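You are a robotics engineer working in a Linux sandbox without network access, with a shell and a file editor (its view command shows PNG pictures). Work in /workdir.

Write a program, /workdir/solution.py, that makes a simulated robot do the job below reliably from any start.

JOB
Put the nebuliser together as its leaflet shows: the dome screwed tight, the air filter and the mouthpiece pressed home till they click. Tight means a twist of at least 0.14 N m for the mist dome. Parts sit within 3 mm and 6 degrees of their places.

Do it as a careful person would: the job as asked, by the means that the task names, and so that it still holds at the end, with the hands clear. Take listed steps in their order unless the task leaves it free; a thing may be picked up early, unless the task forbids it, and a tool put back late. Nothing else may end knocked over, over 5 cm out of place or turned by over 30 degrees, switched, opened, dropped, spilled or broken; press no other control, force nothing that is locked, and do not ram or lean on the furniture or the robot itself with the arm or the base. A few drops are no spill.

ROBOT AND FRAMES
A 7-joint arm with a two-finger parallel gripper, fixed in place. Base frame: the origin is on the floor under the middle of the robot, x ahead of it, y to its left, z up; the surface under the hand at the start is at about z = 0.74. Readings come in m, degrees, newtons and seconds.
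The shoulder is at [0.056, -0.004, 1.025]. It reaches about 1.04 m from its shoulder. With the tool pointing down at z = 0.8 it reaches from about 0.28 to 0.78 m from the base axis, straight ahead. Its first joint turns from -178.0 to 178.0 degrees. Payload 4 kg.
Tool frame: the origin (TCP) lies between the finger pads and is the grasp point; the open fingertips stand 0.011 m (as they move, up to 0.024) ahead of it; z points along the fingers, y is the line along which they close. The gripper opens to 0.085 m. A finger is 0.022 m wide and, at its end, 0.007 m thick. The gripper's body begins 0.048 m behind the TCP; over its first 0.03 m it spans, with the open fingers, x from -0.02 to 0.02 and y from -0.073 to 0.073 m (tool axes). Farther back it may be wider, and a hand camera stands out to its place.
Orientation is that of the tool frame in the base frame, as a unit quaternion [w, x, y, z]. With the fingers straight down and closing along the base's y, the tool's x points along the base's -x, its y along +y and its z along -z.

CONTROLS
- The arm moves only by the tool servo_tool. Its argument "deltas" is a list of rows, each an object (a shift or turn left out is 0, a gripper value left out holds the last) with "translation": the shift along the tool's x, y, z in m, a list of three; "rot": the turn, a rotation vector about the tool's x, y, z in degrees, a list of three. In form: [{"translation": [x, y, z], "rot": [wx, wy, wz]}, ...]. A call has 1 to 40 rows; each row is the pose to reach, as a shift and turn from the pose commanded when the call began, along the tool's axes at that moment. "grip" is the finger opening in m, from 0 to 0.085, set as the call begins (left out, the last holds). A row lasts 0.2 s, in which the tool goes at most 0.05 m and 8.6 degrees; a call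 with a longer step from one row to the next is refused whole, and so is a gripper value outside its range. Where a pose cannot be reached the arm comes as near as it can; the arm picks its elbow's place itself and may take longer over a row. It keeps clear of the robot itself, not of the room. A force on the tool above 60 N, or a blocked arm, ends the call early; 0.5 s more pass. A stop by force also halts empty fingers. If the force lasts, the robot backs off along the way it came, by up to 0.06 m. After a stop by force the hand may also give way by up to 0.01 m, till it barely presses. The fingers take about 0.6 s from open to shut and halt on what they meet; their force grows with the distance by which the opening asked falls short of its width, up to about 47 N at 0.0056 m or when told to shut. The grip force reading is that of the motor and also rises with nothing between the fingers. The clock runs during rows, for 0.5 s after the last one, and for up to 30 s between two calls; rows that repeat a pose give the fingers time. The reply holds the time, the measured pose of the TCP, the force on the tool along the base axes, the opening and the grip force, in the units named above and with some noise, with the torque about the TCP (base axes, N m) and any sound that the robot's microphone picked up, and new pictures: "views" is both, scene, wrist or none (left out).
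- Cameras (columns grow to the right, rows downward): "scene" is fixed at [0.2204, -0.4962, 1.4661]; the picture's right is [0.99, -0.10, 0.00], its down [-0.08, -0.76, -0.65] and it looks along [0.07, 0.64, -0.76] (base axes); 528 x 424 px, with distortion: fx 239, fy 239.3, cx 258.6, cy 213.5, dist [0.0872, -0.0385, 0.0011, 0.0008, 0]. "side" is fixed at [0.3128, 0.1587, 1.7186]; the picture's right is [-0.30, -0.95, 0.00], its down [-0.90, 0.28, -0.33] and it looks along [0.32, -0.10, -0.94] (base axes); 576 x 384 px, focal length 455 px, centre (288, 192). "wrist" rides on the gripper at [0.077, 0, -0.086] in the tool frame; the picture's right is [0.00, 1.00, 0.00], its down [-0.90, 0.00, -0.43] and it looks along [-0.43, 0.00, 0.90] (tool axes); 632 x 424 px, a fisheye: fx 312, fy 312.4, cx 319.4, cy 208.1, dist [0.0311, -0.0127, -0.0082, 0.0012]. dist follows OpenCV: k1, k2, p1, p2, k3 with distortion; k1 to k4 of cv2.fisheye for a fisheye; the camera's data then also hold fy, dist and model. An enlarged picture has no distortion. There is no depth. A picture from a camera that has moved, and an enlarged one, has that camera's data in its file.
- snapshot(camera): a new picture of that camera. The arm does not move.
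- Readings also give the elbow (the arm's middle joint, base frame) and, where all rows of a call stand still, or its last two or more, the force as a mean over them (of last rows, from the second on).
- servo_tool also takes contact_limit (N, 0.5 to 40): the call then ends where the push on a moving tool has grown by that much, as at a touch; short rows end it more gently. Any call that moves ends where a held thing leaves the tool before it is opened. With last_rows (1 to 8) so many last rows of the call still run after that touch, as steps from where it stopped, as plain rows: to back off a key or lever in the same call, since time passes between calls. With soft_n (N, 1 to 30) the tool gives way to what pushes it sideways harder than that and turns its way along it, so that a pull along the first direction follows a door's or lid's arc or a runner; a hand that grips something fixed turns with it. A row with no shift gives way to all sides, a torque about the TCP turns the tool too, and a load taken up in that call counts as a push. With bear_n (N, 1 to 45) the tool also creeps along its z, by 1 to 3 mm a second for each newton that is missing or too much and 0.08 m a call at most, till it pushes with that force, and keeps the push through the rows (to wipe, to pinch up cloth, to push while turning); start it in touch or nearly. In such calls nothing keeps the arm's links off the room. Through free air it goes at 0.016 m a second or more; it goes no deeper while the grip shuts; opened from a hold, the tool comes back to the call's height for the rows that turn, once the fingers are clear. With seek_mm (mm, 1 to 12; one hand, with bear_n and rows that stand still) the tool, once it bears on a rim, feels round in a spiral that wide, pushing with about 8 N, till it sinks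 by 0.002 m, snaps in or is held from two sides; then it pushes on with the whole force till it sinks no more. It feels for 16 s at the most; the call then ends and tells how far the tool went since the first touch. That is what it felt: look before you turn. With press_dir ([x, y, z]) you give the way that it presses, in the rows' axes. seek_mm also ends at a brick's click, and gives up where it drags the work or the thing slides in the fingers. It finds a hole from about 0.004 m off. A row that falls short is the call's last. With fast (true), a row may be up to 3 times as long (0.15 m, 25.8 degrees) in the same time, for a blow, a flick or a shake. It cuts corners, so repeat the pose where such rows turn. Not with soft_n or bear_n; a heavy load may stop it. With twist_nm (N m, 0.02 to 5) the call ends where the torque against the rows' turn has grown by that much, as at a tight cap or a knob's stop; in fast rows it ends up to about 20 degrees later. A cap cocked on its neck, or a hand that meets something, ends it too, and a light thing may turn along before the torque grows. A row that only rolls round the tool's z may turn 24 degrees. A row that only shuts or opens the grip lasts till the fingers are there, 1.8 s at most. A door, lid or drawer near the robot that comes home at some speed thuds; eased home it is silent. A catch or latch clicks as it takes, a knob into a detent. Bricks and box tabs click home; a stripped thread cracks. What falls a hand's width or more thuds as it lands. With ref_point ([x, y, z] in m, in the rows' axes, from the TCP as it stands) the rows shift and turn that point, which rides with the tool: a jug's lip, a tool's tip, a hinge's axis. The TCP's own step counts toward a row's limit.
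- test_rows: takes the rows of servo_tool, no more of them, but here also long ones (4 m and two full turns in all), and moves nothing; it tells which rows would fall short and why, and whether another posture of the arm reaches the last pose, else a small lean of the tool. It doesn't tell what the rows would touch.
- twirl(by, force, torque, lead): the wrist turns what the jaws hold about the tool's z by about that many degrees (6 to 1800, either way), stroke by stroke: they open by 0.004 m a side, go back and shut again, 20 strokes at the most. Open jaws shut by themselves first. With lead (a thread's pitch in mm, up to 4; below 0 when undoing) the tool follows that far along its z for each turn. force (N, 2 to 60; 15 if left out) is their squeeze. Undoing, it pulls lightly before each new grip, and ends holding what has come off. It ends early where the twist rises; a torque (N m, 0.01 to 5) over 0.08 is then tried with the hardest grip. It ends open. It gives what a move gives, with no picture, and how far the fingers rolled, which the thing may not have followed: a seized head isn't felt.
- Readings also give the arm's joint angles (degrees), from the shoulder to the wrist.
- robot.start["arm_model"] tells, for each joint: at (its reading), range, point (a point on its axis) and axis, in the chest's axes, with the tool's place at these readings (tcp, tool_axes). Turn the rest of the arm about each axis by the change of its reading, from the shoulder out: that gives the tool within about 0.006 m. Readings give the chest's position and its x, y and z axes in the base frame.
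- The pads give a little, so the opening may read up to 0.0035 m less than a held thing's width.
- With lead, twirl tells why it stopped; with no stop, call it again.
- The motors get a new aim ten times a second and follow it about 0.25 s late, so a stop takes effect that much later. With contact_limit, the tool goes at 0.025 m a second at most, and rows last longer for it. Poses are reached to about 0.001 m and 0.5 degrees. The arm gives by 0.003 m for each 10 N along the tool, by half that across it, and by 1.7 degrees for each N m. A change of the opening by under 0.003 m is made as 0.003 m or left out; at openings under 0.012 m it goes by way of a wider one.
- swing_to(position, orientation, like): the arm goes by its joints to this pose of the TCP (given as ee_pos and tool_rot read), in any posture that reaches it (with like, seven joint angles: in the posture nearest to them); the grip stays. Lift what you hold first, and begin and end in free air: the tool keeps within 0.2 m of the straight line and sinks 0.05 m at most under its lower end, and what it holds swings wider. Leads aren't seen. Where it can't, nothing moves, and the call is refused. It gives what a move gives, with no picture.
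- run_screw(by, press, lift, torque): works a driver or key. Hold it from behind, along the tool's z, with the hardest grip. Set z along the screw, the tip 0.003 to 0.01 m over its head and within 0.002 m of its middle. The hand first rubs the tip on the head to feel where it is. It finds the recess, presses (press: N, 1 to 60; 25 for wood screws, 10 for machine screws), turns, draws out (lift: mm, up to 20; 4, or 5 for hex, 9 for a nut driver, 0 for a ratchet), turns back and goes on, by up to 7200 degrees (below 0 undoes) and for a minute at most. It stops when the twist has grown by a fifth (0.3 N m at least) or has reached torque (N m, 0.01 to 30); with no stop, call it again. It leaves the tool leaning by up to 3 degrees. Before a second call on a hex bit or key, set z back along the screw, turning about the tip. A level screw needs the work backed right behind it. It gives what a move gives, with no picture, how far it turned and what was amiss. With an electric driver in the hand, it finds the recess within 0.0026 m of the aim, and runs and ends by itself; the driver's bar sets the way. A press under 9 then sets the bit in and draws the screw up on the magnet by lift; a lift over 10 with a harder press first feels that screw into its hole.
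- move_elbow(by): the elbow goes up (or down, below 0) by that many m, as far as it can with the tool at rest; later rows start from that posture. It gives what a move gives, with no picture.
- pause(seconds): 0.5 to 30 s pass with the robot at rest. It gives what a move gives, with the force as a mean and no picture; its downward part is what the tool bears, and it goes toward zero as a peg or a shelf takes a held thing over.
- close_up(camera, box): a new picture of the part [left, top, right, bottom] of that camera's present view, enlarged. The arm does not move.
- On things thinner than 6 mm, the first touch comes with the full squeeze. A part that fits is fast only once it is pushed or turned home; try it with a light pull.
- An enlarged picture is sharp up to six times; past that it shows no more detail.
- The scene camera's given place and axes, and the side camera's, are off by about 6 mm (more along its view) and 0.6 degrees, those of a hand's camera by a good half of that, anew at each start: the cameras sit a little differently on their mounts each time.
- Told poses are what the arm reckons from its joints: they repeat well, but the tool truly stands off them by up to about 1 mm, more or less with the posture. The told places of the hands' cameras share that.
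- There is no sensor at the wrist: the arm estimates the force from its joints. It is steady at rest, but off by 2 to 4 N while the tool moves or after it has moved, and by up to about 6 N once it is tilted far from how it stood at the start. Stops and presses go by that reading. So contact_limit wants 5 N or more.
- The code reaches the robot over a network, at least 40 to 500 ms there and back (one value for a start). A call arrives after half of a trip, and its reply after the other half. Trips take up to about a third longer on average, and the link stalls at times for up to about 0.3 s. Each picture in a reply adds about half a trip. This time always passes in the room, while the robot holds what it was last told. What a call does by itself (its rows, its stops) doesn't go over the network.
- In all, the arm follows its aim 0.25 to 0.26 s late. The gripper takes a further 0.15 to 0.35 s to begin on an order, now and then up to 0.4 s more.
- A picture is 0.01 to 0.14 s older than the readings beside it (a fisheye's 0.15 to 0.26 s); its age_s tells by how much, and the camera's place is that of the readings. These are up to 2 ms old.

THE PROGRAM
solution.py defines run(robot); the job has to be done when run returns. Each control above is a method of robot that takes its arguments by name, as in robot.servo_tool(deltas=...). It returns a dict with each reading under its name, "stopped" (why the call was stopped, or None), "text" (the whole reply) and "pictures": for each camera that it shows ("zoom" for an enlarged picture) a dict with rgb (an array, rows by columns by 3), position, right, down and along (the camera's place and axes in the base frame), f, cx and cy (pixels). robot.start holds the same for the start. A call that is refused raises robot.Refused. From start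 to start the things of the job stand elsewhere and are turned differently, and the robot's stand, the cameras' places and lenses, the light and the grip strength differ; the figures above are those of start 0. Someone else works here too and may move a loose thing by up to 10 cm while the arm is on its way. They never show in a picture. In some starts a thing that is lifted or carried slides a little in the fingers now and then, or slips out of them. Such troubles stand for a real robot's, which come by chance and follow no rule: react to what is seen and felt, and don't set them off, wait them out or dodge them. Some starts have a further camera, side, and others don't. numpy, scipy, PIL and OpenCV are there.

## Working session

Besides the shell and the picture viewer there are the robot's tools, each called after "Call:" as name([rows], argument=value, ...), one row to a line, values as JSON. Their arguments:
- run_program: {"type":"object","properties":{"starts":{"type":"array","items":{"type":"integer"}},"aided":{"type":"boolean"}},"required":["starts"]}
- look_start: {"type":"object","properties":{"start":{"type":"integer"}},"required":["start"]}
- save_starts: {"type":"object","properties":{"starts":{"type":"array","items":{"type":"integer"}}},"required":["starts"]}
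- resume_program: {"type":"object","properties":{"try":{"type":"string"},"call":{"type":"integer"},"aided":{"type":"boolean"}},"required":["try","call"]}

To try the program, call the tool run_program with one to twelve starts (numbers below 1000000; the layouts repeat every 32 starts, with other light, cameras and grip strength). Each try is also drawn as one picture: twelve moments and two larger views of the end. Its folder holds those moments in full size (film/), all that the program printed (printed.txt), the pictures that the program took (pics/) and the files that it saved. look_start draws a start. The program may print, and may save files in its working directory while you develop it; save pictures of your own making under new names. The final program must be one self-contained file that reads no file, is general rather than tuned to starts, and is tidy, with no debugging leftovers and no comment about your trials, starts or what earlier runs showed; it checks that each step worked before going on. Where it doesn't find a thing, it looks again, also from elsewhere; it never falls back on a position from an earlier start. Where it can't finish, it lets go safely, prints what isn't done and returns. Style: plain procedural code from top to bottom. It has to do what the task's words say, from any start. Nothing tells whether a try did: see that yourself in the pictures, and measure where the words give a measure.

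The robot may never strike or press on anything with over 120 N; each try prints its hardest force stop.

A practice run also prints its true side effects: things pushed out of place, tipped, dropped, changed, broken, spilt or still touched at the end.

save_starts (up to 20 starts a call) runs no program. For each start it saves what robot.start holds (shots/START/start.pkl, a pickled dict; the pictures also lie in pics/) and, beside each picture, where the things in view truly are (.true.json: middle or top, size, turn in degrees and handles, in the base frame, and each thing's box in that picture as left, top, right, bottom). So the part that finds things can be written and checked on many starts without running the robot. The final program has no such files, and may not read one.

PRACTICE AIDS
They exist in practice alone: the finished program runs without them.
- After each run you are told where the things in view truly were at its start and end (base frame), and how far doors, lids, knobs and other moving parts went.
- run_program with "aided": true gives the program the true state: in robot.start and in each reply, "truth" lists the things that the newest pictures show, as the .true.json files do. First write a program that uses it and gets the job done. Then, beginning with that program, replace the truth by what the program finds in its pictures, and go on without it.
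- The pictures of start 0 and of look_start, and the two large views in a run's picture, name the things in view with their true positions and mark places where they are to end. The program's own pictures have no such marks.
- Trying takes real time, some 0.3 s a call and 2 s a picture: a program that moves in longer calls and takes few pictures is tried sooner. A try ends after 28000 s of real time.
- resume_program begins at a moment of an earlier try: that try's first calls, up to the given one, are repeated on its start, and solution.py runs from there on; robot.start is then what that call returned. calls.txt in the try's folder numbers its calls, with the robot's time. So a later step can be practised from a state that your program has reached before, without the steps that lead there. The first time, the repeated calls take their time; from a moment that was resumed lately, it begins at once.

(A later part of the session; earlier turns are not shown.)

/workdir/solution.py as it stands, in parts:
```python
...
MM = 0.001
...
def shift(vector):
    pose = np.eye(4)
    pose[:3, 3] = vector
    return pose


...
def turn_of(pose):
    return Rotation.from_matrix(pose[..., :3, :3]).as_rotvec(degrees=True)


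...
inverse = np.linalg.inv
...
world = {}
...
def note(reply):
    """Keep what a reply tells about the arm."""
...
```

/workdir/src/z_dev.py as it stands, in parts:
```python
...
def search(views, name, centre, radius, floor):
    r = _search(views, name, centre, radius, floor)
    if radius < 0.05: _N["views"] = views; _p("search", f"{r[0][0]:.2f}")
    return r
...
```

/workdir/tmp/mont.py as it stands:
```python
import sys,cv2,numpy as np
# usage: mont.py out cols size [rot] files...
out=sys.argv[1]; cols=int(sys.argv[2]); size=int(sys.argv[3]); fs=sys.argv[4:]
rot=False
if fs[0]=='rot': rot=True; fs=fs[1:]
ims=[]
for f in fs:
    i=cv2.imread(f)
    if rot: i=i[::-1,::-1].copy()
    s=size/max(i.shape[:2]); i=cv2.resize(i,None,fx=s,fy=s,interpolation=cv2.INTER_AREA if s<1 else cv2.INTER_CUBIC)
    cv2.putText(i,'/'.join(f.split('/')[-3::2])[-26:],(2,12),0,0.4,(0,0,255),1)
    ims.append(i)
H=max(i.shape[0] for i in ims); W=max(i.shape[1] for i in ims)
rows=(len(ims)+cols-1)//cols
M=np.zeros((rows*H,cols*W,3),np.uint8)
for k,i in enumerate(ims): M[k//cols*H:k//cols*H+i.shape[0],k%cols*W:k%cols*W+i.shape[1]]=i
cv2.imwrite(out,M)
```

```bash
cd /workdir; awk '/fit_part True/{n++} n>=4' runs/028_start24/log.txt | grep -v "move_elbow\|^ *search\|^ *> " | sed -E 's/^ +//; s/ q \[[^]]*\]//' | cut -c1-210 | head -150
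```

```text
< fit_part True 35s
< inspect True 4s
seen mouthpiece 0.88 pic 46 <[535.1 173.6 754.4] z[0.52, -0.85, -0.06] x[-0.09, 0.02, -1.0]> mid [544.  141.6 753. ]
< off_seat (0.2223,-0.1550,97.0862) 0s
< choose_move (<[-17.6   0.   22.6] z[0.91, 0.0, -0.42] x[0.42, 0.0, 0.91]>,0.0258,0.0080) 1s
! 353 servo_tool [0.5637, 0.1344, 0.8163] F [1.4, -0.4, 0.0] w 0.0415 None []
reach_for agree 0.94 pic 47 <[535.5 173.  755.4] z[0.52, -0.85, -0.08] x[-0.1, 0.03, -0.99]>
! 356 servo_tool [0.5488, 0.1535, 0.7709] F [0.0, -1.6, 0.4] w 0.0415 None []
< reach_for True 0s
! 359 servo_tool [0.5486, 0.1529, 0.7876] F [2.7, -1.1, -0.9] w 0.0256 None []
< comes_free True 0s
< pick_up held 0s
< choose_end (<[558.9  20.  740. ] z[-0.0, -0.0, 1.0] x[-0.0, -1.0, -0.0]>,0.0080,False) 0s
< see_in_hand <[-17.6  -0.1  22.5] z[0.91, 0.0, -0.42] x[0.42, -0.0, 0.91]> 2s
hand agree 0.92 pic 48 moved [ 0.1 -0.1  0.1] [-0.2 -0.3 -0.2]
! 367 servo_tool [0.5592, 0.0377, 0.7631] F [1.6, -1.6, 3.7] w 0.0256 None []
! 368 servo_tool [0.5592, 0.0375, 0.7632] F [1.7, -1.8, 2.3] w 0.0256 stopped in row 4: the force on the tool changed by as much as was aske []
< lower 0.0007 0s
< deliver False 2s
< inspect True 5s
seen mouthpiece 0.88 pic 50 <[558.6  19.4 740.1] z[-0.0, -0.0, 1.0] x[-0.01, -1.0, -0.0]> mid [549.7  19.5 772.1]
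< off_seat (0.1441,-0.1359,1.5226) 0s
< choose_move (<[-0.  -1.6 28.2] z[0.0, 0.09, -1.0] x[0.0, 1.0, 0.09]>,0.0258,0.0080) 0s
reach_for agree 0.93 pic 51 <[558.2  19.1 740.1] z[-0.0, -0.0, 1.0] x[-0.02, -1.0, -0.0]>
! 388 servo_tool [0.5552, 0.0191, 0.7794] F [1.0, -0.1, -1.9] w 0.0424 None []
! 389 servo_tool [0.5566, 0.0193, 0.7678] F [0.4, 0.3, -0.1] w 0.0424 None []
< reach_for True 0s
! 392 servo_tool [0.5568, 0.0189, 0.784] F [-0.1, -2.1, -2.1] w 0.0256 None []
< comes_free True 0s
< pick_up held 0s
< choose_end (<[693.8 -30.8 876. ] z[0.0, 0.0, 1.0] x[-0.04, -1.0, 0.0]>,0.0040,True) 0s
< see_in_hand <[ 0.2 -2.2 26.9] z[-0.0, 0.08, -1.0] x[0.02, 1.0, 0.08]> 2s
hand agree 0.62 pic 52 moved [ 0.7 -0.1 -1.1] [-0.1  0.5 -1.1]
! 398 servo_tool [0.6929, -0.0312, 0.9181] F [0.3, -1.0, 1.6] w 0.0256 stopped in row 14: the force on the tool changed by as much as was ask []
! 399 servo_tool [0.6935, -0.0311, 0.919] F [0.4, 0.1, 2.2] w 0.0256 stopped in row 5: the force on the tool changed by as much as was aske []
< lower 0.0152 0s
! 400 servo_tool [0.6927, -0.0305, 0.9101] F [-2.5, -0.7, -1.3] w 0.0256 stopped in row 3: it sank and bears again, or is held from two sides;  []
< feel_for_opening 0.0089 0s
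! 401 pause [0.6927, -0.0305, 0.9101] F [-2.4, -0.6, -1.1] w 0.0256 None []
! 404 servo_tool [0.6927, -0.0305, 0.9096] F [-6.3, -0.5, 10.8] w 0.0256 None []
! 405 servo_tool [0.6926, -0.0304, 0.9093] F [-7.4, -0.4, 13.2] w 0.0256 None []
! 406 servo_tool [0.6926, -0.0304, 0.9088] F [-8.7, -0.5, 17.3] w 0.0256 None []
! 407 servo_tool [0.6929, -0.0303, 0.9085] F [-9.6, -0.4, 20.1] w 0.0256 None []
! 408 servo_tool [0.6933, -0.0306, 0.9075] F [-11.0, -1.6, 23.9] w 0.0256 None []
! 409 servo_tool [0.694, -0.0304, 0.9057] F [-10.2, -1.2, 24.5] w 0.0256 None []
! 410 servo_tool [0.6946, -0.0306, 0.9031] F [-9.1, 0.2, 25.2] w 0.0256 None []
! 411 servo_tool [0.6954, -0.0306, 0.9005] F [-7.9, -0.5, 25.0] w 0.0256 None []
! 412 servo_tool [0.6954, -0.0306, 0.9004] F [-10.0, -1.3, 29.2] w 0.0256 None []
! 413 servo_tool [0.6954, -0.0306, 0.9002] F [-11.8, -1.4, 33.2] w 0.0256 None []
! 414 servo_tool [0.6955, -0.0307, 0.9002] F [-13.5, -1.5, 37.4] w 0.0256 None []
! 415 servo_tool [0.6954, -0.0307, 0.9001] F [-13.2, -1.2, 41.0] w 0.0256 None []
! 416 servo_tool [0.6954, -0.0307, 0.9001] F [-14.6, -1.0, 44.9] w 0.0256 None []
< press_home False 0s
< feel_for_opening -0.0007 0s
! 419 servo_tool [0.6945, -0.0345, 0.914] F [2.1, 3.1, -1.0] w 0.0256 None []
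< comes_free True 0s
< choose_end (<[588.9 310.  740. ] z[-0.0, -0.0, 1.0] x[-0.0, -1.0, -0.0]>,0.0080,False) 0s
< see_in_hand <[-0.1 -4.5 27.9] z[0.0, 0.06, -1.0] x[0.03, 1.0, 0.06]> 1s
hand agree 0.64 pic 53 moved [2.2 0.3 1.2] [ 0.2  0.8 -0.4]
! 427 servo_tool [0.5847, 0.3106, 0.7649] F [1.5, -1.7, 3.2] w 0.0256 stopped in row 20: the force on the tool changed by as much as was ask []
< lower -0.0030 0s
< deliver False 4s
< inspect True 4s
seen mouthpiece 0.90 pic 55 <[583.6 310.7 740.2] z[-0.0, -0.0, 1.0] x[-0.01, -1.0, -0.0]> mid [574.7 310.8 772.2]
< off_seat (0.3593,-0.1358,1.7700) 0s
< choose_move (<[ 2.6  9.7 33.4] z[-0.02, -0.08, -1.0] x[0.26, 0.96, -0.09]>,0.0258,0.0080) 0s
reach_for agree 0.92 pic 56 <[583.1 311.3 740.1] z[-0.0, -0.0, 1.0] x[-0.01, -1.0, -0.0]>
! 446 servo_tool [0.5936, 0.3079, 0.7824] F [-1.5, -0.9, -0.2] w 0.042 None []
! 447 servo_tool [0.5926, 0.3086, 0.7738] F [1.7, 0.0, 1.4] w 0.042 None []
< reach_for True 0s
! 450 servo_tool [0.5925, 0.3084, 0.7897] F [-0.1, -0.3, -0.6] w 0.0248 None []
< comes_free True 0s
< pick_up held 0s
< choose_end (<[695.5 -31.1 876. ] z[0.0, 0.0, 1.0] x[-0.04, -1.0, 0.0]>,0.0040,True) 0s
< see_in_hand <[ 2.3  8.3 32.5] z[-0.02, -0.08, -1.0] x[0.26, 0.96, -0.09]> 2s
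hand agree 0.71 pic 57 moved [ 1.4  0.  -1.1] [-0.  -0.  -0.2]
! 457 servo_tool [0.7007, -0.0341, 0.9221] F [1.0, -0.2, 1.0] w 0.0248 stopped in row 16: the force on the tool changed by as much as was ask []
! 458 servo_tool [0.7005, -0.0345, 0.9217] F [1.9, -0.9, 2.0] w 0.0248 stopped in row 6: the force on the tool changed by as much as was aske []
< lower 0.0127 0s
! 459 pause [0.7005, -0.0345, 0.9217] F [1.9, -0.8, 1.5] w 0.0248 None []
! 462 servo_tool [0.7006, -0.0346, 0.9202] F [0.1, -0.7, 11.2] w 0.0248 None []
! 463 servo_tool [0.7007, -0.0344, 0.9154] F [0.1, 0.1, 11.0] w 0.0248 None []
! 464 servo_tool [0.7007, -0.0344, 0.9154] F [-0.6, 0.2, 14.4] w 0.0248 None []
! 465 servo_tool [0.7007, -0.0344, 0.9153] F [-1.5, 0.0, 18.1] w 0.0248 None []
! 466 servo_tool [0.7007, -0.0345, 0.9146] F [-2.7, -0.1, 21.6] w 0.0248 None []
! 467 servo_tool [0.7007, -0.0345, 0.9143] F [-3.2, -0.2, 24.4] w 0.0248 None []
! 468 servo_tool [0.7012, -0.0346, 0.9133] F [-3.6, -0.3, 27.5] w 0.0248 None []
! 469 servo_tool [0.7016, -0.0347, 0.911] F [-2.0, -2.0, 27.5] w 0.0248 None []
! 470 servo_tool [0.7022, -0.0349, 0.905] F [-0.9, -2.2, 23.5] w 0.0248 None []
! 471 servo_tool [0.7021, -0.0351, 0.9044] F [-1.3, -1.3, 26.4] w 0.0248 None []
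! 472 servo_tool [0.7024, -0.0351, 0.8993] F [-0.2, -2.1, 25.1] w 0.0244 None []
! 473 servo_tool [0.7024, -0.0351, 0.8993] F [-1.5, -1.9, 27.9] w 0.0244 None []
! 474 servo_tool [0.7024, -0.0351, 0.8993] F [-2.7, -1.9, 31.9] w 0.0244 None []
! 475 servo_tool [0.7025, -0.0351, 0.8993] F [-3.8, -1.9, 35.9] w 0.0244 None []
! 476 servo_tool [0.7025, -0.0351, 0.8992] F [-5.0, -2.0, 39.8] w 0.0244 None []
! 477 servo_tool [0.7025, -0.0351, 0.8992] F [-6.3, -1.9, 43.5] w 0.0244 None []
! 478 servo_tool [0.7025, -0.0351, 0.8991] F [-7.4, -2.0, 47.2] w 0.0244 None []
! 479 servo_tool [0.7025, -0.0351, 0.8989] F [-8.6, -1.8, 51.0] w 0.0244 None []
< press_home False 0s
< feel_for_opening -0.0014 0s
! 482 servo_tool [0.7002, -0.0336, 0.9113] F [-0.5, -2.0, -0.1] w 0.0244 None []
< comes_free True 0s
< choose_end (<[692.1 -31.7 876. ] z[0.0, 0.0, 1.0] x[-0.03, -1.0, 0.0]>,0.0040,True) 0s
< see_in_hand <[ 3.   8.2 33. ] z[-0.02, -0.07, -1.0] x[0.29, 0.95, -0.08]> 2s
hand agree 0.35 pic 58 moved [ 0.  -0.3  0.4] [ 0.  -0.6 -1.6]
! 489 servo_tool [0.6982, -0.0343, 0.9135] F [1.2, 1.2, 1.2] w 0.0244 None []
! 490 servo_tool [0.6968, -0.0336, 0.9126] F [1.9, 0.4, 1.1] w 0.0244 stopped in row 6: the force on the tool changed by as much as was aske []
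! 491 servo_tool [0.6968, -0.0336, 0.9126] F [1.9, 0.8, 1.2] w 0.0244 stopped in row 6: the force on the tool changed by as much as was aske []
< lower 0.0031 0s
! 492 pause [0.6969, -0.0335, 0.9126] F [1.8, 0.8, 0.9] w 0.0244 None []
! 497 servo_tool [0.6996, -0.0342, 0.9059] F [3.3, -0.6, 11.6] w 0.0244 None []
! 498 servo_tool [0.6995, -0.0343, 0.9011] F [5.0, -1.6, 9.5] w 0.0244 None []
! 499 servo_tool [0.6995, -0.0343, 0.9011] F [3.6, -1.7, 12.9] w 0.0244 None []
! 500 servo_tool [0.6996, -0.0343, 0.901] F [2.4, -1.5, 16.9] w 0.0244 None []
! 501 servo_tool [0.6996, -0.0343, 0.9006] F [1.1, -1.5, 20.7] w 0.0244 None []
! 502 servo_tool [0.6996, -0.0345, 0.9002] F [0.0, -1.6, 24.7] w 0.0244 None []
! 503 servo_tool [0.6996, -0.0345, 0.8999] F [-1.0, -1.7, 27.3] w 0.0244 None []
! 504 servo_tool [0.6998, -0.0343, 0.8994] F [-2.4, -1.5, 31.5] w 0.0244 None []
! 505 servo_tool [0.6998, -0.0343, 0.8993] F [-3.9, -1.5, 35.4] w 0.0244 None []
! 506 servo_tool [0.6998, -0.0343, 0.8993] F [-4.9, -1.4, 39.2] w 0.0244 None []
! 507 servo_tool [0.6998, -0.0343, 0.8992] F [-6.4, -1.4, 43.4] w 0.0244 None []
! 508 servo_tool [0.6998, -0.0343, 0.8991] F [-7.3, -1.3, 47.0] w 0.0244 None []
< press_home False 0s
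< feel_for_opening -0.0003 0s
! 511 servo_tool [0.7, -0.0332, 0.9066] F [1.8, 0.2, 5.5] w 0.0244 stopped in row 10: the force on the tool changed by as much as was ask []
! 512 servo_tool [0.7002, -0.033, 0.9057] F [0.7, 0.0, 12.8] w 0.0244 None []
< comes_free False 0s
! 513 servo_tool [0.7001, -0.033, 0.9064] F [0.1, 1.0, 3.0] w 0.0336 None ['heard: thud']
! 514 servo_tool [0.7002, -0.033, 0.9066] F [0.2, 1.0, 2.8] w 0.0336 None ['heard: thud']
! 515 servo_tool [0.7045, -0.0339, 0.971] F [0.3, -1.4, -0.6] w 0.0336 None ['heard: thud']
< deliver True 4s
< search_askew (0.5322,<[688.7 -30.1 877.3] z[0.02, -0.01, -1.0] x[-0.64, 0.77, -0.02]>) 79s
< inspect False 84s
UNSEEN mouthpiece 0.14 pic 60 <[692.  -29.2 873.5] z[-0.01, 0.0, 1.0] x[0.02, -1.0, 0.0]> mid [682.9 -29.2 905.5]
! 525 swing_to [0.4296, -0.0004, 1.0804] F [1.2, -0.4, 1.0] w 0.0336 None []
< swing_home None 0s
< search_askew (0.2395,<[ 670.5 -115.7  792.6] z[-0.65, -0.56, 0.51] x[-0.08, -0.63, -0.78]>) 38s
< inspect False 43s
UNSEEN mouthpiece 0.00 pic 62 <[692.2 -29.1 873.5] z[-0.01, 0.0, 1.0] x[0.02, -1.0, 0.0]> mid [683.  -29.1 905.5]
< search_askew (0.4670,<[ 771.3 -138.6  812.9] z[-0.78, 0.03, -0.62] x[-0.33, -0.86, 0.38]>) 55s
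< inspect False 60s
UNSEEN mouthpiece 0.00 pic 64 <[691.9 -28.7 873.5] z[-0.01, 0.0, 1.0] x[0.02, -1.0, 0.0]> mid [682.8 -28.8 905.5]
< search_askew (0.3173,<[658.4 473.9 733.9] z[0.71, -0.42, 0.56] x[-0.1, 0.73, 0.67]>) 13s
< inspect False 17s
UNSEEN mouthpiece 0.00 pic 66 <[691.9 -28.7 873.5] z[-0.01, 0.0, 1.0] x[0.02, -1.0, 0.0]> mid [682.8 -28.8 905.5]
< find_all None 151s
< search_askew (0.5760,<[688.9 -29.9 877. ] z[0.03, -0.02, -1.0] x[-0.46, 0.89, -0.03]>) 76s
< inspect True 80s
seen mouthpiece 0.58 pic 68 <[688.9 -29.9 877. ] z[0.03, -0.02, -1.0] x[-0.46, 0.89, -0.03]> mid [681.9 -34.6 844.9]
< off_seat (0.0051,-0.0631,178.5586) 0s
```

```bash
cd /workdir; ls runs/028_start24 | head -100 | tr '\n' ' '; ls runs/028_start24/film; cat runs/028_start24/printed.txt
```

```text
calls.txt d001_mist_dome.jpg d002_mist_dome.jpg d003_nebuliser.jpg d004_nebuliser.jpg d005_air_filter.jpg d006_air_filter.jpg d007_reach_for.jpg d008_air_filter.jpg d009_air_filter.jpg d010_mist_dome.jpg d011_mist_dome.jpg d012_air_filter.jpg d013_air_filter.jpg d014_reach_for.jpg d015_hand.jpg d016_air_filter.jpg d017_air_filter.jpg d018_medicine_cup.jpg d019_medicine_cup.jpg d020_reach_for.jpg d021_hand.jpg d022_medicine_cup.jpg d023_medicine_cup.jpg d024_mist_baffle.jpg d025_mist_baffle.jpg d026_reach_for.jpg d027_hand.jpg d028_mist_baffle.jpg d029_mist_baffle.jpg d030_mist_dome.jpg d031_mist_dome.jpg d032_reach_for.jpg d033_hand.jpg d034_mist_dome.jpg d035_mist_dome.jpg d036_reach_for.jpg d037_hand.jpg d038_mist_dome.jpg d039_mist_dome.jpg d040_reach_for.jpg d041_nebuliser.jpg d042_nebuliser.jpg d043_mist_dome.jpg d044_mist_dome.jpg d045_mouthpiece.jpg d046_mouthpiece.jpg d047_reach_for.jpg d048_hand.jpg d049_mouthpiece.jpg d050_mouthpiece.jpg d051_reach_for.jpg d052_hand.jpg d053_hand.jpg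 d054_mouthpiece.jpg d055_mouthpiece.jpg d056_reach_for.jpg d057_hand.jpg d058_hand.jpg d059_mouthpiece.jpg d060_mouthpiece.jpg d061_mouthpiece.jpg d062_mouthpiece.jpg d063_mouthpiece.jpg d064_mouthpiece.jpg d065_mouthpiece.jpg d066_mouthpiece.jpg d067_mouthpiece.jpg d068_mouthpiece.jpg d069_mouthpiece.jpg d070_mouthpiece.jpg d071_mouthpiece.jpg d072_mouthpiece.jpg d073_mouthpiece.jpg d074_mouthpiece.jpg d075_mouthpiece.jpg d076_mouthpiece.jpg d077_mouthpiece.jpg d078_mouthpiece.jpg d079_mouthpiece.jpg d080_mouthpiece.jpg d081_mouthpiece.jpg d082_mouthpiece.jpg d083_mouthpiece.jpg d084_mouthpiece.jpg d085_mouthpiece.jpg d086_mouthpiece.jpg d087_mouthpiece.jpg film film.png log.txt pics printed.txt solution.py v001.pkl v002.pkl v003.pkl v004.pkl v005.pkl v006.pkl 00_0s.png
01_42s.png
02_120s.png
03_169s.png
04_268s.png
05_371s.png
06_582s.png
07_854s.png
08_1109s.png
09_1351s.png
10_1634s.png
11_1885s.png
Not done: mouthpiece
```

```bash
cd /workdir; r=runs/028_start24; python tmp/mont.py tmp/m.png 3 520 $r/d043_mist_dome.jpg $r/d044_mist_dome.jpg $r/d052_hand.jpg $r/d053_hand.jpg $r/d057_hand.jpg $r/d058_hand.jpg; grep -n "seen mist dome\|seen nebuliser\|off_seat\|twists" $r/log.txt | tail -12 | cut -c1-200
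```

```text
257: twists [0.05, 0.03, 0.04, 0.01, 0.22, 0.24, 0.26, 0.28, 0.29, 0.76, 0.74]
261: seen mist dome 0.91 pic 44 <[694.3 -30.6 810.9] z[0.0, 0.0, 1.0] x[1.0, 0.0, -0.0]> mid [694.3 -30.6 851.9]
262: > off_seat mist dome
263: < off_seat (0.0006,-0.0001,0.0002) 0s
270: > off_seat mouthpiece
271: < off_seat (0.2223,-0.1550,97.0862) 0s
300: > off_seat mouthpiece
301: < off_seat (0.1441,-0.1359,1.5226) 0s
361: > off_seat mouthpiece
362: < off_seat (0.3593,-0.1358,1.7700) 0s
481: > off_seat mouthpiece
482: < off_seat (0.0051,-0.0631,178.5586) 0s
```

View /workdir/tmp/m.png

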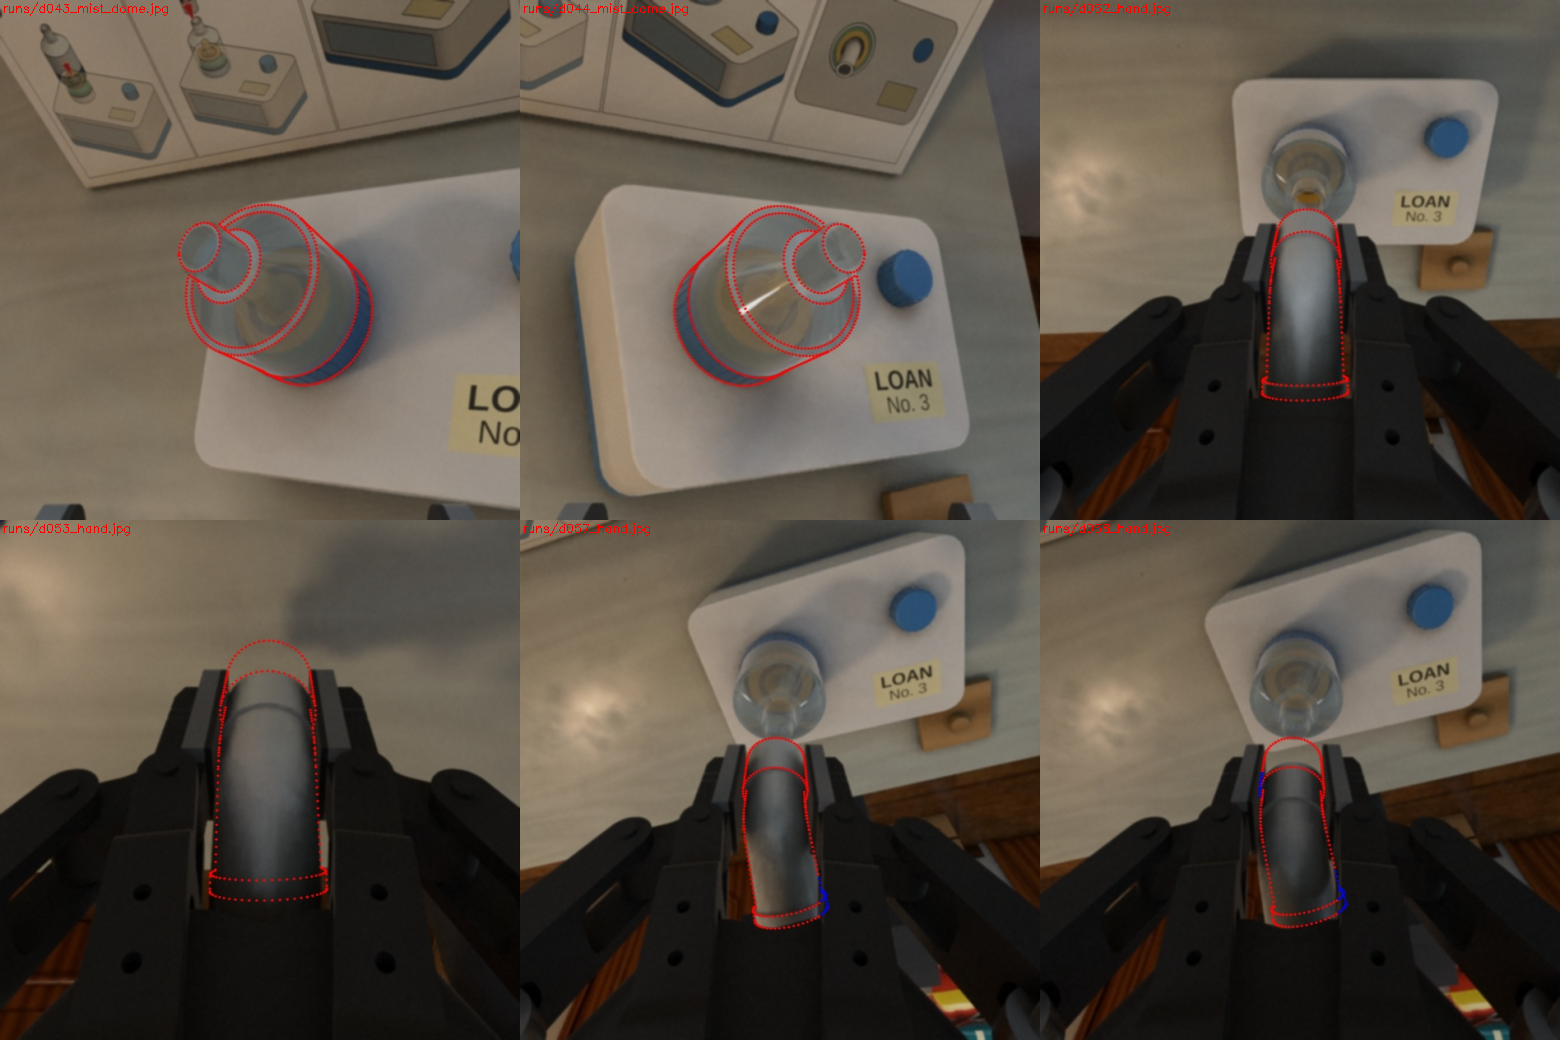

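```bash
cd /workdir; cat > tmp/press.py <<'E'
import re,sys,glob
for f in sorted(glob.glob(sys.argv[1]+'/log.txt')):
    L=open(f).read().split('\n'); n=0; cur=None; low=None
    for l in L:
        if '< fit_part True' in l: n+=1
        m=re.search(r'< lower (\S+)',l)
        if m: low=float(m.group(1))*1000; sk=0
        m=re.search(r'< feel_for_opening (\S+)',l)
        if m: sk=float(m.group(1))*1000
        if '> press_home' in l: cur=[]
        elif '< press_home' in l:
            z0=cur[0][0]; f0=cur[0][1]
            print(f.split('/')[1], 'FM'[n>0], f'low {low:.1f} sk {sk:.1f}', l.split()[2], ' '.join(f'{(z0-z)*1000:.1f}/{F-f0:.0f}' for z,F in cur[1:])); cur=None
        elif cur is not None:
            m=re.search(r'! \d+ \w+ \[(.*?)\] F \[(.*?)\]',l)
            if m: cur.append((float(m.group(1).split(',')[2]),float(m.group(2).split(',')[2])))
E
python tmp/press.py 'runs/02[5678]*' | grep " M " | cut -c1-220; echo; python tmp/press.py 'runs/02[5678]*' | grep " F " | cut -c1-200
```

```text
027_start13 M low 6.8 sk 0.0 True 0.8/10 1.4/12 6.1/10
027_start14 M low 11.9 sk 0.0 True 5.9/10 6.6/13 7.4/17 12.1/14
027_start15 M low 12.4 sk 0.0 True 6.3/8 6.7/11 6.8/14 7.6/18 8.1/20 13.1/17
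027_start16 M low 12.2 sk 0.0 True 6.0/8 6.5/12 7.0/15 11.7/13
027_start17 M low 11.5 sk 0.0 True 1.5/7 6.1/6 6.2/10 6.5/15 7.1/20 7.5/24 8.1/28 13.2/23
027_start18 M low 13.0 sk 0.0 True 1.4/6 1.9/10 6.7/7 6.7/11 7.1/15 7.5/20 7.8/23 8.4/27 13.3/26
027_start19 M low 12.6 sk 0.0 True 1.4/7 6.1/10 6.5/14 6.9/18 7.4/21 12.9/17
027_start20 M low 12.9 sk 0.0 True 6.5/10 6.9/13 7.4/16 7.9/20 13.0/17
028_start21 M low 12.9 sk 0.0 True 6.2/10 6.6/13 7.1/18 7.6/21 12.9/20
028_start22 M low 13.2 sk 0.0 True 2.1/10 6.3/9 6.5/13 7.0/17 7.4/20 7.9/25 13.7/23
028_start23 M low 13.6 sk 0.0 True 1.4/6 1.9/10 6.6/8 6.7/12 7.0/16 7.5/20 7.9/24 8.5/29 14.3/23
028_start24 M low 15.2 sk 8.9 False 0.5/12 0.8/14 1.3/18 1.6/21 2.6/25 4.4/26 7.0/26 9.6/26 9.7/30 9.9/34 9.9/38 10.0/42 10.0/46
028_start24 M low 12.7 sk 0.0 False 1.5/10 6.3/10 6.3/13 6.4/17 7.1/20 7.4/23 8.4/26 10.7/26 16.7/22 17.3/25 22.4/24 22.4/26 22.4/30 22.4/34 22.5/38 22.5/42 22.6/46 22.8/50
028_start24 M low 3.1 sk 0.0 False 6.7/11 11.5/9 11.5/12 11.6/16 12.0/20 12.4/24 12.7/26 13.2/31 13.3/34 13.3/38 13.4/42 13.5/46
028_start25 M low 12.9 sk 0.0 True 6.4/9 7.0/14 7.4/17 7.9/22 8.3/25 13.3/24
028_start26 M low 13.2 sk 0.0 True 1.6/8 6.3/9 6.7/14 7.3/19 7.7/23 8.5/28 13.3/24
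028_start27 M low 12.5 sk 0.0 True 6.2/7 6.9/11 7.4/15 12.7/13
028_start28 M low 12.7 sk 0.0 True 1.1/6 5.6/5 5.8/8 6.2/12 6.6/15 7.3/18 11.8/17
028_start29 M low 12.2 sk 0.0 False 5.8/9 6.6/13 7.1/16 8.4/18 11.0/18 15.5/16 15.6/19 15.6/23 15.7/27 15.7/31 15.8/35 15.8/40 15.9/44 15.9/48
028_start29 M low 11.4 sk 0.0 True 5.8/8 6.4/12 7.0/15 7.5/18 11.8/17
028_start30 M low 12.2 sk 0.0 True 6.7/10 7.5/14 11.9/14
028_start31 M low 12.7 sk 0.0 True 2.1/8 6.3/8 7.5/14 8.2/18 12.8/17

027_start13 F low 1.7 sk 0.0 True 0.2/10 0.3/16 0.3/20 0.4/25 1.3/29 3.4/30
027_start14 F low 0.9 sk 0.0 True 0.3/10 0.4/15 1.5/18
027_start15 F low 0.6 sk 0.0 True 0.3/11 0.6/14 0.7/18 0.8/21 1.7/25
027_start16 F low 13.6 sk 12.2 True 0.2/11 0.2/15 0.2/18 0.4/22 0.6/26 1.7/28
027_start17 F low 11.3 sk 11.2 True 0.2/9 0.3/14 0.1/18 1.1/22
027_start18 F low 1.8 sk 0.0 True 0.2/12 0.3/15 0.4/19 0.5/23 1.5/25
027_start19 F low 1.6 sk 0.0 True 0.2/11 0.4/17 0.5/23 0.4/28 1.0/31
027_start20 F low 0.5 sk 0.0 True 0.3/11 0.3/15 0.2/19 0.2/22 0.3/26 0.4/30 0.4/34 1.1/36
028_start21 F low 1.7 sk 0.0 True 0.3/12 0.4/16 0.5/20 1.4/23
028_start22 F low 1.9 sk 0.0 True 0.2/11 0.3/16 0.4/21 0.5/27 0.6/32 1.4/36
028_start23 F low 2.1 sk 0.0 True 0.7/10 1.7/16
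028_start24 F low 1.1 sk 0.0 True 0.2/8 0.3/12 0.3/16 0.4/20 0.4/24 0.7/27 1.7/28 3.3/30
028_start25 F low 1.8 sk 0.0 True 0.3/11 0.5/17 1.3/21
028_start26 F low 1.9 sk 0.0 True 0.2/12 0.3/19 0.5/25 1.5/29
028_start27 F low 1.1 sk 0.0 True 0.2/10 0.3/15 0.3/20 0.4/25 1.3/29
028_start28 F low 1.5 sk 0.0 True 0.3/9 0.4/13 0.5/17 0.5/21 0.7/26 1.6/29
028_start29 F low 1.0 sk 0.0 False 0.3/12 0.3/16 0.4/20 1.0/23 1.0/27 1.0/34 0.7/37 0.7/39 0.7/47
028_start29 F low 0.5 sk 0.0 False 0.3/12 0.4/16 0.5/20 0.9/25 0.9/28 0.9/34 1.0/37 0.9/38 1.0/44 1.0/48
028_start29 F low 1.0 sk 0.0 True 0.3/14 0.4/18 0.5/23 1.6/25
028_start30 F low 0.5 sk 0.0 True 0.2/10 0.3/14 0.4/19 1.2/23
028_start31 F low 1.0 sk 0.0 True 0.3/10 0.3/14 0.5/20 1.2/23
```

```bash
cd /workdir; awk '/fit_part True/{n++} n<1' runs/028_start29/log.txt | grep -v "move_elbow\|^ *search\|^ *> " | sed -E 's/^ +//; s/ q \[[^]]*\]//' | cut -c1-190 | tail -95
```

```text
< reach_for True 0s
! 70 servo_tool [0.5824, 0.2432, 0.7954] F [1.2, -0.2, -0.9] w 0.0269 None []
< comes_free True 0s
< pick_up held 0s
< choose_end (<[698.7 -91.4 796.4] z[0.0, -0.0, 1.0] x[0.98, -0.21, -0.0]>,0.0080,True) 0s
< see_in_hand <[-2.4 -0.1 38.6] z[0.1, 0.0, -1.0] x[1.0, -0.0, 0.1]> 1s
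hand agree 0.77 pic 10 moved [ 0.5 -0.1 -1.4] [-0.1 -0.6 -0. ]
! 77 servo_tool [0.6963, -0.0909, 0.8412] F [-0.3, -1.8, 0.1] w 0.0269 None []
! 78 servo_tool [0.6964, -0.0912, 0.8372] F [-1.3, -1.8, -0.4] w 0.0269 stopped in row 9: the force on the tool changed by as much as was aske []
< lower 0.0010 0s
! 79 pause [0.6964, -0.0911, 0.8372] F [-1.3, -1.9, -0.5] w 0.0269 None []
! 82 servo_tool [0.6967, -0.0912, 0.8369] F [-5.5, -1.0, 11.7] w 0.0269 None []
! 83 servo_tool [0.6968, -0.0912, 0.8369] F [-7.7, -0.7, 15.9] w 0.0269 None []
! 84 servo_tool [0.6968, -0.0912, 0.8368] F [-9.6, -0.3, 19.8] w 0.0269 None []
! 85 servo_tool [0.6971, -0.0913, 0.8362] F [-8.4, 1.6, 22.9] w 0.0269 None []
! 86 servo_tool [0.6973, -0.0912, 0.8362] F [-8.4, 1.6, 26.4] w 0.0269 None []
! 87 servo_tool [0.6975, -0.0912, 0.8362] F [-10.6, 0.4, 33.5] w 0.0269 None []
! 88 servo_tool [0.6977, -0.0915, 0.8365] F [-10.6, 3.6, 36.6] w 0.0269 None []
! 89 servo_tool [0.6986, -0.0911, 0.8365] F [-13.7, 5.9, 38.5] w 0.0269 None []
! 90 servo_tool [0.6999, -0.0909, 0.8365] F [-12.0, -1.0, 46.7] w 0.0264 None []
< press_home False 0s
< feel_for_opening -0.0009 0s
! 93 servo_tool [0.6939, -0.0949, 0.8472] F [1.9, 1.5, 0.5] w 0.0264 None []
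< comes_free True 0s
< choose_end (<[550. 110. 740.] z[0.0, 0.0, 1.0] x[0.71, 0.71, -0.0]>,0.0080,False) 0s
< see_in_hand <[-0.5 -0.1 38.1] z[0.1, 0.0, -0.99] x[0.99, -0.0, 0.1]> 1s
hand agree 0.91 pic 11 moved [-1.9  0.  -0.7] [ 0.  -0.2  0. ]
! 101 servo_tool [0.5501, 0.1096, 0.7794] F [0.1, -1.1, 1.5] w 0.0264 None []
! 102 servo_tool [0.5499, 0.1097, 0.7794] F [0.8, -1.5, -0.4] w 0.0264 stopped in row 4: the force on the tool changed by as much as was aske []
< lower 0.0013 0s
< deliver False 2s
< inspect True 2s
seen air filter 0.90 pic 13 <[549.2 110.4 740. ] z[0.0, -0.0, 1.0] x[1.0, -0.0, -0.0]> mid [549.2 110.4 753.9]
< off_seat (0.2514,-0.0560,0.0002) 0s
< choose_move (<[-1.2 -1.2 40.1] z[0.06, 0.06, -1.0] x[0.7, 0.7, 0.09]>,0.0272,0.0080) 1s
reach_for agree 0.93 pic 14 <[549.6 109.8 740. ] z[0.0, -0.0, 1.0] x[1.0, -0.0, -0.0]>
! 121 servo_tool [0.5482, 0.1078, 0.7797] F [-1.1, -1.7, -1.3] w 0.0432 None []
< reach_for True 0s
! 124 servo_tool [0.5479, 0.108, 0.7953] F [-1.6, 1.4, -1.5] w 0.0264 None []
< comes_free True 0s
< pick_up held 0s
< choose_end (<[699.1 -91.5 796. ] z[0.0, 0.0, 1.0] x[0.54, -0.84, 0.0]>,0.0080,True) 0s
< see_in_hand <[-1.5 -1.6 39. ] z[0.05, 0.05, -1.0] x[0.71, 0.71, 0.07]> 1s
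hand agree 0.76 pic 15 moved [ 1. -0. -1.] [-0.1  0.9 -0. ]
! 131 servo_tool [0.6924, -0.0935, 0.8404] F [-1.5, -2.7, 0.5] w 0.0264 None []
! 132 servo_tool [0.6926, -0.0936, 0.8371] F [0.5, 0.8, -2.1] w 0.0264 stopped in row 8: the force on the tool changed by as much as was aske []
< lower 0.0005 0s
! 133 pause [0.6926, -0.0936, 0.8371] F [0.7, 0.8, -2.1] w 0.0264 None []
! 136 servo_tool [0.6928, -0.0936, 0.8368] F [-4.1, 1.9, 10.2] w 0.0264 None []
! 137 servo_tool [0.6927, -0.0936, 0.8367] F [-6.2, 2.2, 14.4] w 0.0264 None []
! 138 servo_tool [0.6927, -0.0937, 0.8366] F [-7.8, 2.3, 18.3] w 0.0264 None []
! 139 servo_tool [0.6934, -0.0938, 0.8362] F [-7.4, 1.6, 22.5] w 0.0264 None []
! 140 servo_tool [0.6938, -0.0938, 0.8362] F [-10.0, 3.2, 25.7] w 0.0264 None []
! 141 servo_tool [0.6941, -0.0936, 0.8362] F [-10.5, 2.1, 31.4] w 0.0264 None []
! 142 servo_tool [0.6946, -0.0937, 0.8361] F [-12.0, 2.5, 34.7] w 0.0264 None []
! 143 servo_tool [0.6951, -0.0939, 0.8362] F [-15.8, -1.2, 36.0] w 0.0264 None []
! 144 servo_tool [0.6957, -0.0937, 0.8361] F [-12.9, -0.7, 41.7] w 0.0264 None []
! 145 servo_tool [0.6966, -0.0938, 0.8361] F [-12.2, -0.9, 46.1] w 0.0264 None []
< press_home False 0s
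< feel_for_opening -0.0006 0s
! 148 servo_tool [0.6966, -0.0997, 0.8466] F [-0.4, 2.2, -3.0] w 0.0264 None []
< comes_free True 0s
< choose_end (<[550. 110. 740.] z[0.0, -0.0, 1.0] x[0.5, -0.87, -0.0]>,0.0080,False) 0s
< see_in_hand <[ 0.1 -0.  37.8] z[0.05, 0.05, -1.0] x[0.71, 0.71, 0.07]> 1s
hand agree 0.90 pic 16 moved [-2.2 -0.1 -1.4] [0. 0. 0.]
! 156 servo_tool [0.5501, 0.1104, 0.7792] F [0.7, -1.0, 1.2] w 0.0264 None []
! 157 servo_tool [0.55, 0.1103, 0.7792] F [0.8, -2.1, -2.5] w 0.0264 stopped in row 4: the force on the tool changed by as much as was aske []
< lower 0.0014 0s
< deliver False 2s
< inspect True 3s
seen air filter 0.88 pic 18 <[548.5 109.1 740. ] z[0.0, -0.0, 1.0] x[1.0, -0.0, -0.0]> mid [548.5 109.1 754. ]
< off_seat (0.2505,-0.0560,0.0002) 0s
< choose_move (<[-1.2 -1.2 40.1] z[0.06, 0.06, -1.0] x[0.7, 0.7, 0.09]>,0.0272,0.0080) 1s
reach_for agree 0.94 pic 19 <[549.2 108.5 740. ] z[0.0, -0.0, 1.0] x[1.0, -0.0, -0.0]>
! 176 servo_tool [0.5483, 0.1072, 0.7799] F [-0.5, -0.9, -2.2] w 0.0432 None []
< reach_for True 0s
! 179 servo_tool [0.5483, 0.1076, 0.7962] F [-0.6, -1.0, 0.8] w 0.0269 None []
< comes_free True 0s
< pick_up held 0s
< choose_end (<[695.  -94.1 796. ] z[0.0, 0.0, 1.0] x[0.51, -0.86, 0.0]>,0.0080,True) 0s
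< see_in_hand <[-1.3 -1.4 39.4] z[0.07, 0.07, -1.0] x[0.7, 0.7, 0.09]> 1s
hand agree 0.70 pic 20 moved [ 0.1 -0.1 -0.7] [ 0.  -0.4  0. ]
! 186 servo_tool [0.6953, -0.0986, 0.8408] F [0.2, -0.9, -1.1] w 0.0269 None []
! 187 servo_tool [0.6949, -0.0981, 0.838] F [-0.1, -1.1, -1.3] w 0.0269 stopped in row 7: the force on the tool changed by as much as was aske []
< lower 0.0010 0s
! 188 pause [0.695, -0.0982, 0.838] F [0.2, -1.3, -1.4] w 0.0269 None []
! 191 servo_tool [0.6952, -0.0981, 0.8377] F [-3.6, 0.3, 12.7] w 0.0269 None []
! 192 servo_tool [0.6954, -0.0982, 0.8376] F [-5.2, 0.8, 17.1] w 0.0269 None []
! 193 servo_tool [0.6954, -0.0982, 0.8375] F [-7.3, 1.1, 21.2] w 0.0269 None []
! 194 servo_tool [0.695, -0.0981, 0.8364] F [-11.0, 0.0, 23.2] w 0.0269 None ['heard: snap']
< press_home True 0s
< deliver True 1s
< inspect True 2s
seen air filter 0.89 pic 22 <[ 696.6 -100.5  797.6] z[-0.01, 0.05, 1.0] x[0.51, -0.86, 0.05]> mid [696.5 -99.8 811.5]
< off_seat (0.0011,0.0015,3.1369) 0s
```

```bash
cd /workdir; awk '/fit_part True/{n++} n>=4' runs/028_start29/log.txt | grep -v "move_elbow\|^ *search\|^ *> " | sed -E 's/^ +//; s/ q \[[^]]*\]//' | cut -c1-190 | tail -75
```

```text
! 796 servo_tool [0.6788, 0.0015, 0.9214] F [1.2, -2.1, -2.6] w 0.034 None []
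! 797 servo_tool [0.6785, 0.0023, 0.9138] F [-1.1, 0.6, -1.3] w 0.034 None []
< reach_for True 0s
! 800 servo_tool [0.678, 0.0024, 0.9139] F [-2.4, -0.3, -1.6] w 0.0248 stopped in row 4: the force on the tool changed by as much as was aske []
< comes_free False 0s
< pick_up fast 0s
! 805 servo_tool [0.6835, 0.0024, 1.0684] F [0.5, -1.7, -1.4] w 0.034 None ['out of reach, approached as far as the arm can: row 3 (row 3: joint 6 at its end (1 is at the shoulder); short by
! 806 swing_to [0.4301, 0.0001, 1.08] F [1.7, 0.9, -0.3] w 0.034 None []
< swing_home None 0s
< inspect True 5s
seen mouthpiece 0.76 pic 97 <[668.3   4.6 880. ] z[0.0, 0.02, 1.0] x[0.02, -1.0, 0.02]> mid [659.3   4.9 912. ]
< find_all None 34s
< inspect True 4s
seen mouthpiece 0.88 pic 99 <[667.9   4.4 880.2] z[-0.0, 0.02, 1.0] x[0.02, -1.0, 0.02]> mid [658.9   4.8 912.2]
< off_seat (0.0010,0.0042,3.2075) 0s
< choose_move (<[-0.  -1.9 31.2] z[0.0, 0.09, -1.0] x[0.0, 1.0, 0.09]>,0.0258,0.0040) 0s
! 841 servo_tool [0.6597, 0.0068, 0.9877] F [0.3, -1.4, -2.9] w 0.034 None []
reach_for agree 0.96 pic 100 <[668.7   4.3 881.1] z[-0.01, 0.02, 1.0] x[0.02, -1.0, 0.02]>
! 844 servo_tool [0.6653, 0.0044, 0.9224] F [2.1, 0.3, -0.9] w 0.034 None []
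! 845 servo_tool [0.6669, 0.0053, 0.9122] F [1.1, 1.1, -2.1] w 0.034 None []
< reach_for True 0s
! 848 servo_tool [0.666, 0.0055, 0.9154] F [-3.8, 0.2, -2.5] w 0.0257 stopped in row 5: the force on the tool changed by as much as was aske []
< comes_free False 0s
< pick_up fast 0s
< inspect True 4s
seen mouthpiece 0.87 pic 102 <[666.8   4.8 883.9] z[0.01, 0.02, 1.0] x[0.01, -1.0, 0.02]> mid [658.2   5.2 916. ]
< off_seat (0.0011,0.0080,3.8147) 0s
< choose_move (<[-2.6  9.7 33.4] z[0.02, -0.08, -1.0] x[-0.26, 0.96, -0.09]>,0.0258,0.0040) 2s
! 866 servo_tool [0.6837, 0.0109, 0.9882] F [1.3, -0.4, -0.9] w 0.0343 None []
reach_for agree 0.91 pic 103 <[667.9   4.8 885.3] z[-0.01, 0.02, 1.0] x[0.01, -1.0, 0.02]>
! 869 servo_tool [0.6782, 0.0081, 0.9274] F [0.8, 1.4, -0.9] w 0.0343 None []
! 870 servo_tool [0.6779, 0.0086, 0.9185] F [0.0, 0.6, 1.2] w 0.0343 None []
< reach_for True 0s
! 873 servo_tool [0.6775, 0.0083, 0.9338] F [-0.2, -0.5, -1.0] w 0.0248 None []
< comes_free True 0s
< pick_up held 0s
< choose_end (<[588.9 150.  740. ] z[-0.0, -0.0, 1.0] x[-0.0, -1.0, -0.0]>,0.0080,False) 0s
< see_in_hand <[-2.4 10.  33.8] z[0.01, -0.07, -1.0] x[-0.26, 0.96, -0.07]> 2s
hand agree 0.76 pic 104 moved [-0.2 -0.3  0.2] [-0.4 -0.7  0.1]
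! 879 servo_tool [0.5994, 0.1528, 0.7759] F [1.7, 0.5, -0.9] w 0.0248 stopped in row 16: the force on the tool changed by as much as was ask []
! 880 servo_tool [0.5994, 0.1528, 0.7759] F [0.9, -2.2, -2.1] w 0.0248 stopped in row 6: the force on the tool changed by as much as was aske []
< lower 0.0021 0s
< deliver False 2s
< inspect True 5s
seen mouthpiece 0.90 pic 106 <[588.8 150.5 740.1] z[0.0, -0.0, 1.0] x[0.01, -1.0, -0.0]> mid [579.9 150.4 772.1]
< off_seat (0.1656,-0.1359,3.7459) 0s
< choose_move (<[-2.5  9.3 29.9] z[0.04, -0.17, -0.98] x[-0.25, 0.95, -0.17]>,0.0258,0.0080) 0s
! 897 servo_tool [0.6102, 0.1565, 0.8412] F [0.3, -0.4, -0.6] w 0.042 None []
reach_for agree 0.75 pic 107 <[588.2 150.1 740.1] z[0.0, -0.0, 1.0] x[0.0, -1.0, -0.0]>
! 900 servo_tool [0.598, 0.1529, 0.7784] F [0.2, -1.9, -1.5] w 0.042 None []
! 901 servo_tool [0.5978, 0.1525, 0.77] F [-1.8, -0.5, -1.5] w 0.042 None []
< reach_for True 0s
! 904 servo_tool [0.5981, 0.1524, 0.7855] F [0.7, 1.5, -1.9] w 0.0248 None []
< comes_free True 0s
< pick_up held 0s
< choose_end (<[666.7   4.9 876. ] z[0.0, 0.0, 1.0] x[0.08, -1.0, 0.0]>,0.0040,True) 0s
< see_in_hand <[-2.2  9.  28.8] z[0.04, -0.17, -0.98] x[-0.25, 0.95, -0.18]> 2s
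hand agree 0.65 pic 108 moved [ 0.1 -0.  -1.1] [-0.1  0.1 -0.4]
! 910 servo_tool [0.6761, 0.0077, 0.9176] F [1.0, 0.2, -0.8] w 0.0248 stopped in row 16: the force on the tool changed by as much as was ask []
! 911 servo_tool [0.6761, 0.0077, 0.9174] F [-0.6, -0.5, 0.4] w 0.0248 stopped in row 6: the force on the tool changed by as much as was aske []
< lower 0.0114 0s
! 912 pause [0.6761, 0.0077, 0.9174] F [-0.8, -0.4, 0.6] w 0.0248 None []
! 916 servo_tool [0.6764, 0.0078, 0.9116] F [-1.8, 0.5, 9.1] w 0.0248 None []
! 917 servo_tool [0.6763, 0.0078, 0.911] F [-2.7, 0.5, 12.9] w 0.0248 None []
! 918 servo_tool [0.6763, 0.0078, 0.9104] F [-3.6, 0.2, 15.2] w 0.0248 None []
! 919 servo_tool [0.6762, 0.0078, 0.9099] F [-4.0, 0.2, 19.0] w 0.0248 None []
! 920 servo_tool [0.6763, 0.0075, 0.9056] F [-3.8, -0.1, 17.9] w 0.0248 None ['heard: snap']
< press_home True 0s
< deliver True 2s
< inspect True 3s
seen mouthpiece 0.86 pic 110 <[666.8   4.9 876.8] z[0.0, -0.0, 1.0] x[0.08, -1.0, -0.0]> mid [658.    4.2 908.9]
< off_seat (0.0003,0.0008,0.2508) 0s
< fit_part True 411s
! 934 swing_to [0.43, -0.0, 1.0801] F [0.1, -0.6, -1.2] w 0.034 None []
< swing_home None 0s
```

```bash
cd /workdir; ls exp | tr '\n' ' '; cat exp/$(ls -t exp | head -1); sed -n '76,82p' runs/028_start29/calls.txt | cut -c1-200; sed -n '456,462p' runs/028_start24/calls.txt | cut -c1-200
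```

```text
c1.py e1.py e2.py e3.py e4.py e5.py e6.py e7.py e8.py h.py s1.py def run(robot):
    note(robot.start)
    for k in range(2):
        r=note(robot.servo_tool(deltas=[{}]*3, bear_n=10, seek_mm=4, press_dir=(world["tool"][:3,:3].T@-Z).tolist()))
        print(r["text"]); print()
    print(robot.pause(seconds=.5)["text"])
    print(press_home(robot,"air filter",None), world["tool"][:3,3])
76 143.8 s servo_tool
77 147.6 s servo_tool
78 149.9 s servo_tool
79 151.0 s pause
80 152.3 s servo_tool
81 153.7 s servo_tool
82 155.0 s servo_tool
456 969.9 s servo_tool
457 973.8 s servo_tool
458 975.7 s servo_tool
459 976.9 s pause
460 978.5 s servo_tool
461 980.0 s servo_tool
462 981.6 s servo_tool
```

```bash
cd /workdir; cat > exp/s2.py <<'E'
np.set_printoptions(suppress=True, precision=2, linewidth=200)
def run(robot):
    world["slipped"]=False
    note(robot.start)
    start = world["tool"]
    r=note(robot.pause(seconds=0.5)); rest=np.array(r["mean force"]); m0=np.array(r["moment"])
    print(r["text"])
    force=np.zeros(3)
    for k in range(16):
        aim = shift(np.r_[force[:2]*0.3, -3]*MM) @ world["tool"]
        step=inverse(world["tool"])@aim
        rows=[{"translation":(step[:3,3]*s).tolist()} for s in (0.5,1,1,1)]
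        r=note(robot.servo_tool(deltas=rows))
        force=np.array(r["ft_force"])-rest
        print(k,(world["tool"]-start)[:3,3]*1000,"rot",turn_of(world["tool"]@inverse(start)),"F",force,"M",np.array(r["moment"])-m0,r["finger_force"],"snap" in r["text"])
        if "snap" in r["text"] or force[2]>46: break
E
cat src/[a-e]_*.py exp/s2.py > solution.py
```

```text
(no output)
```

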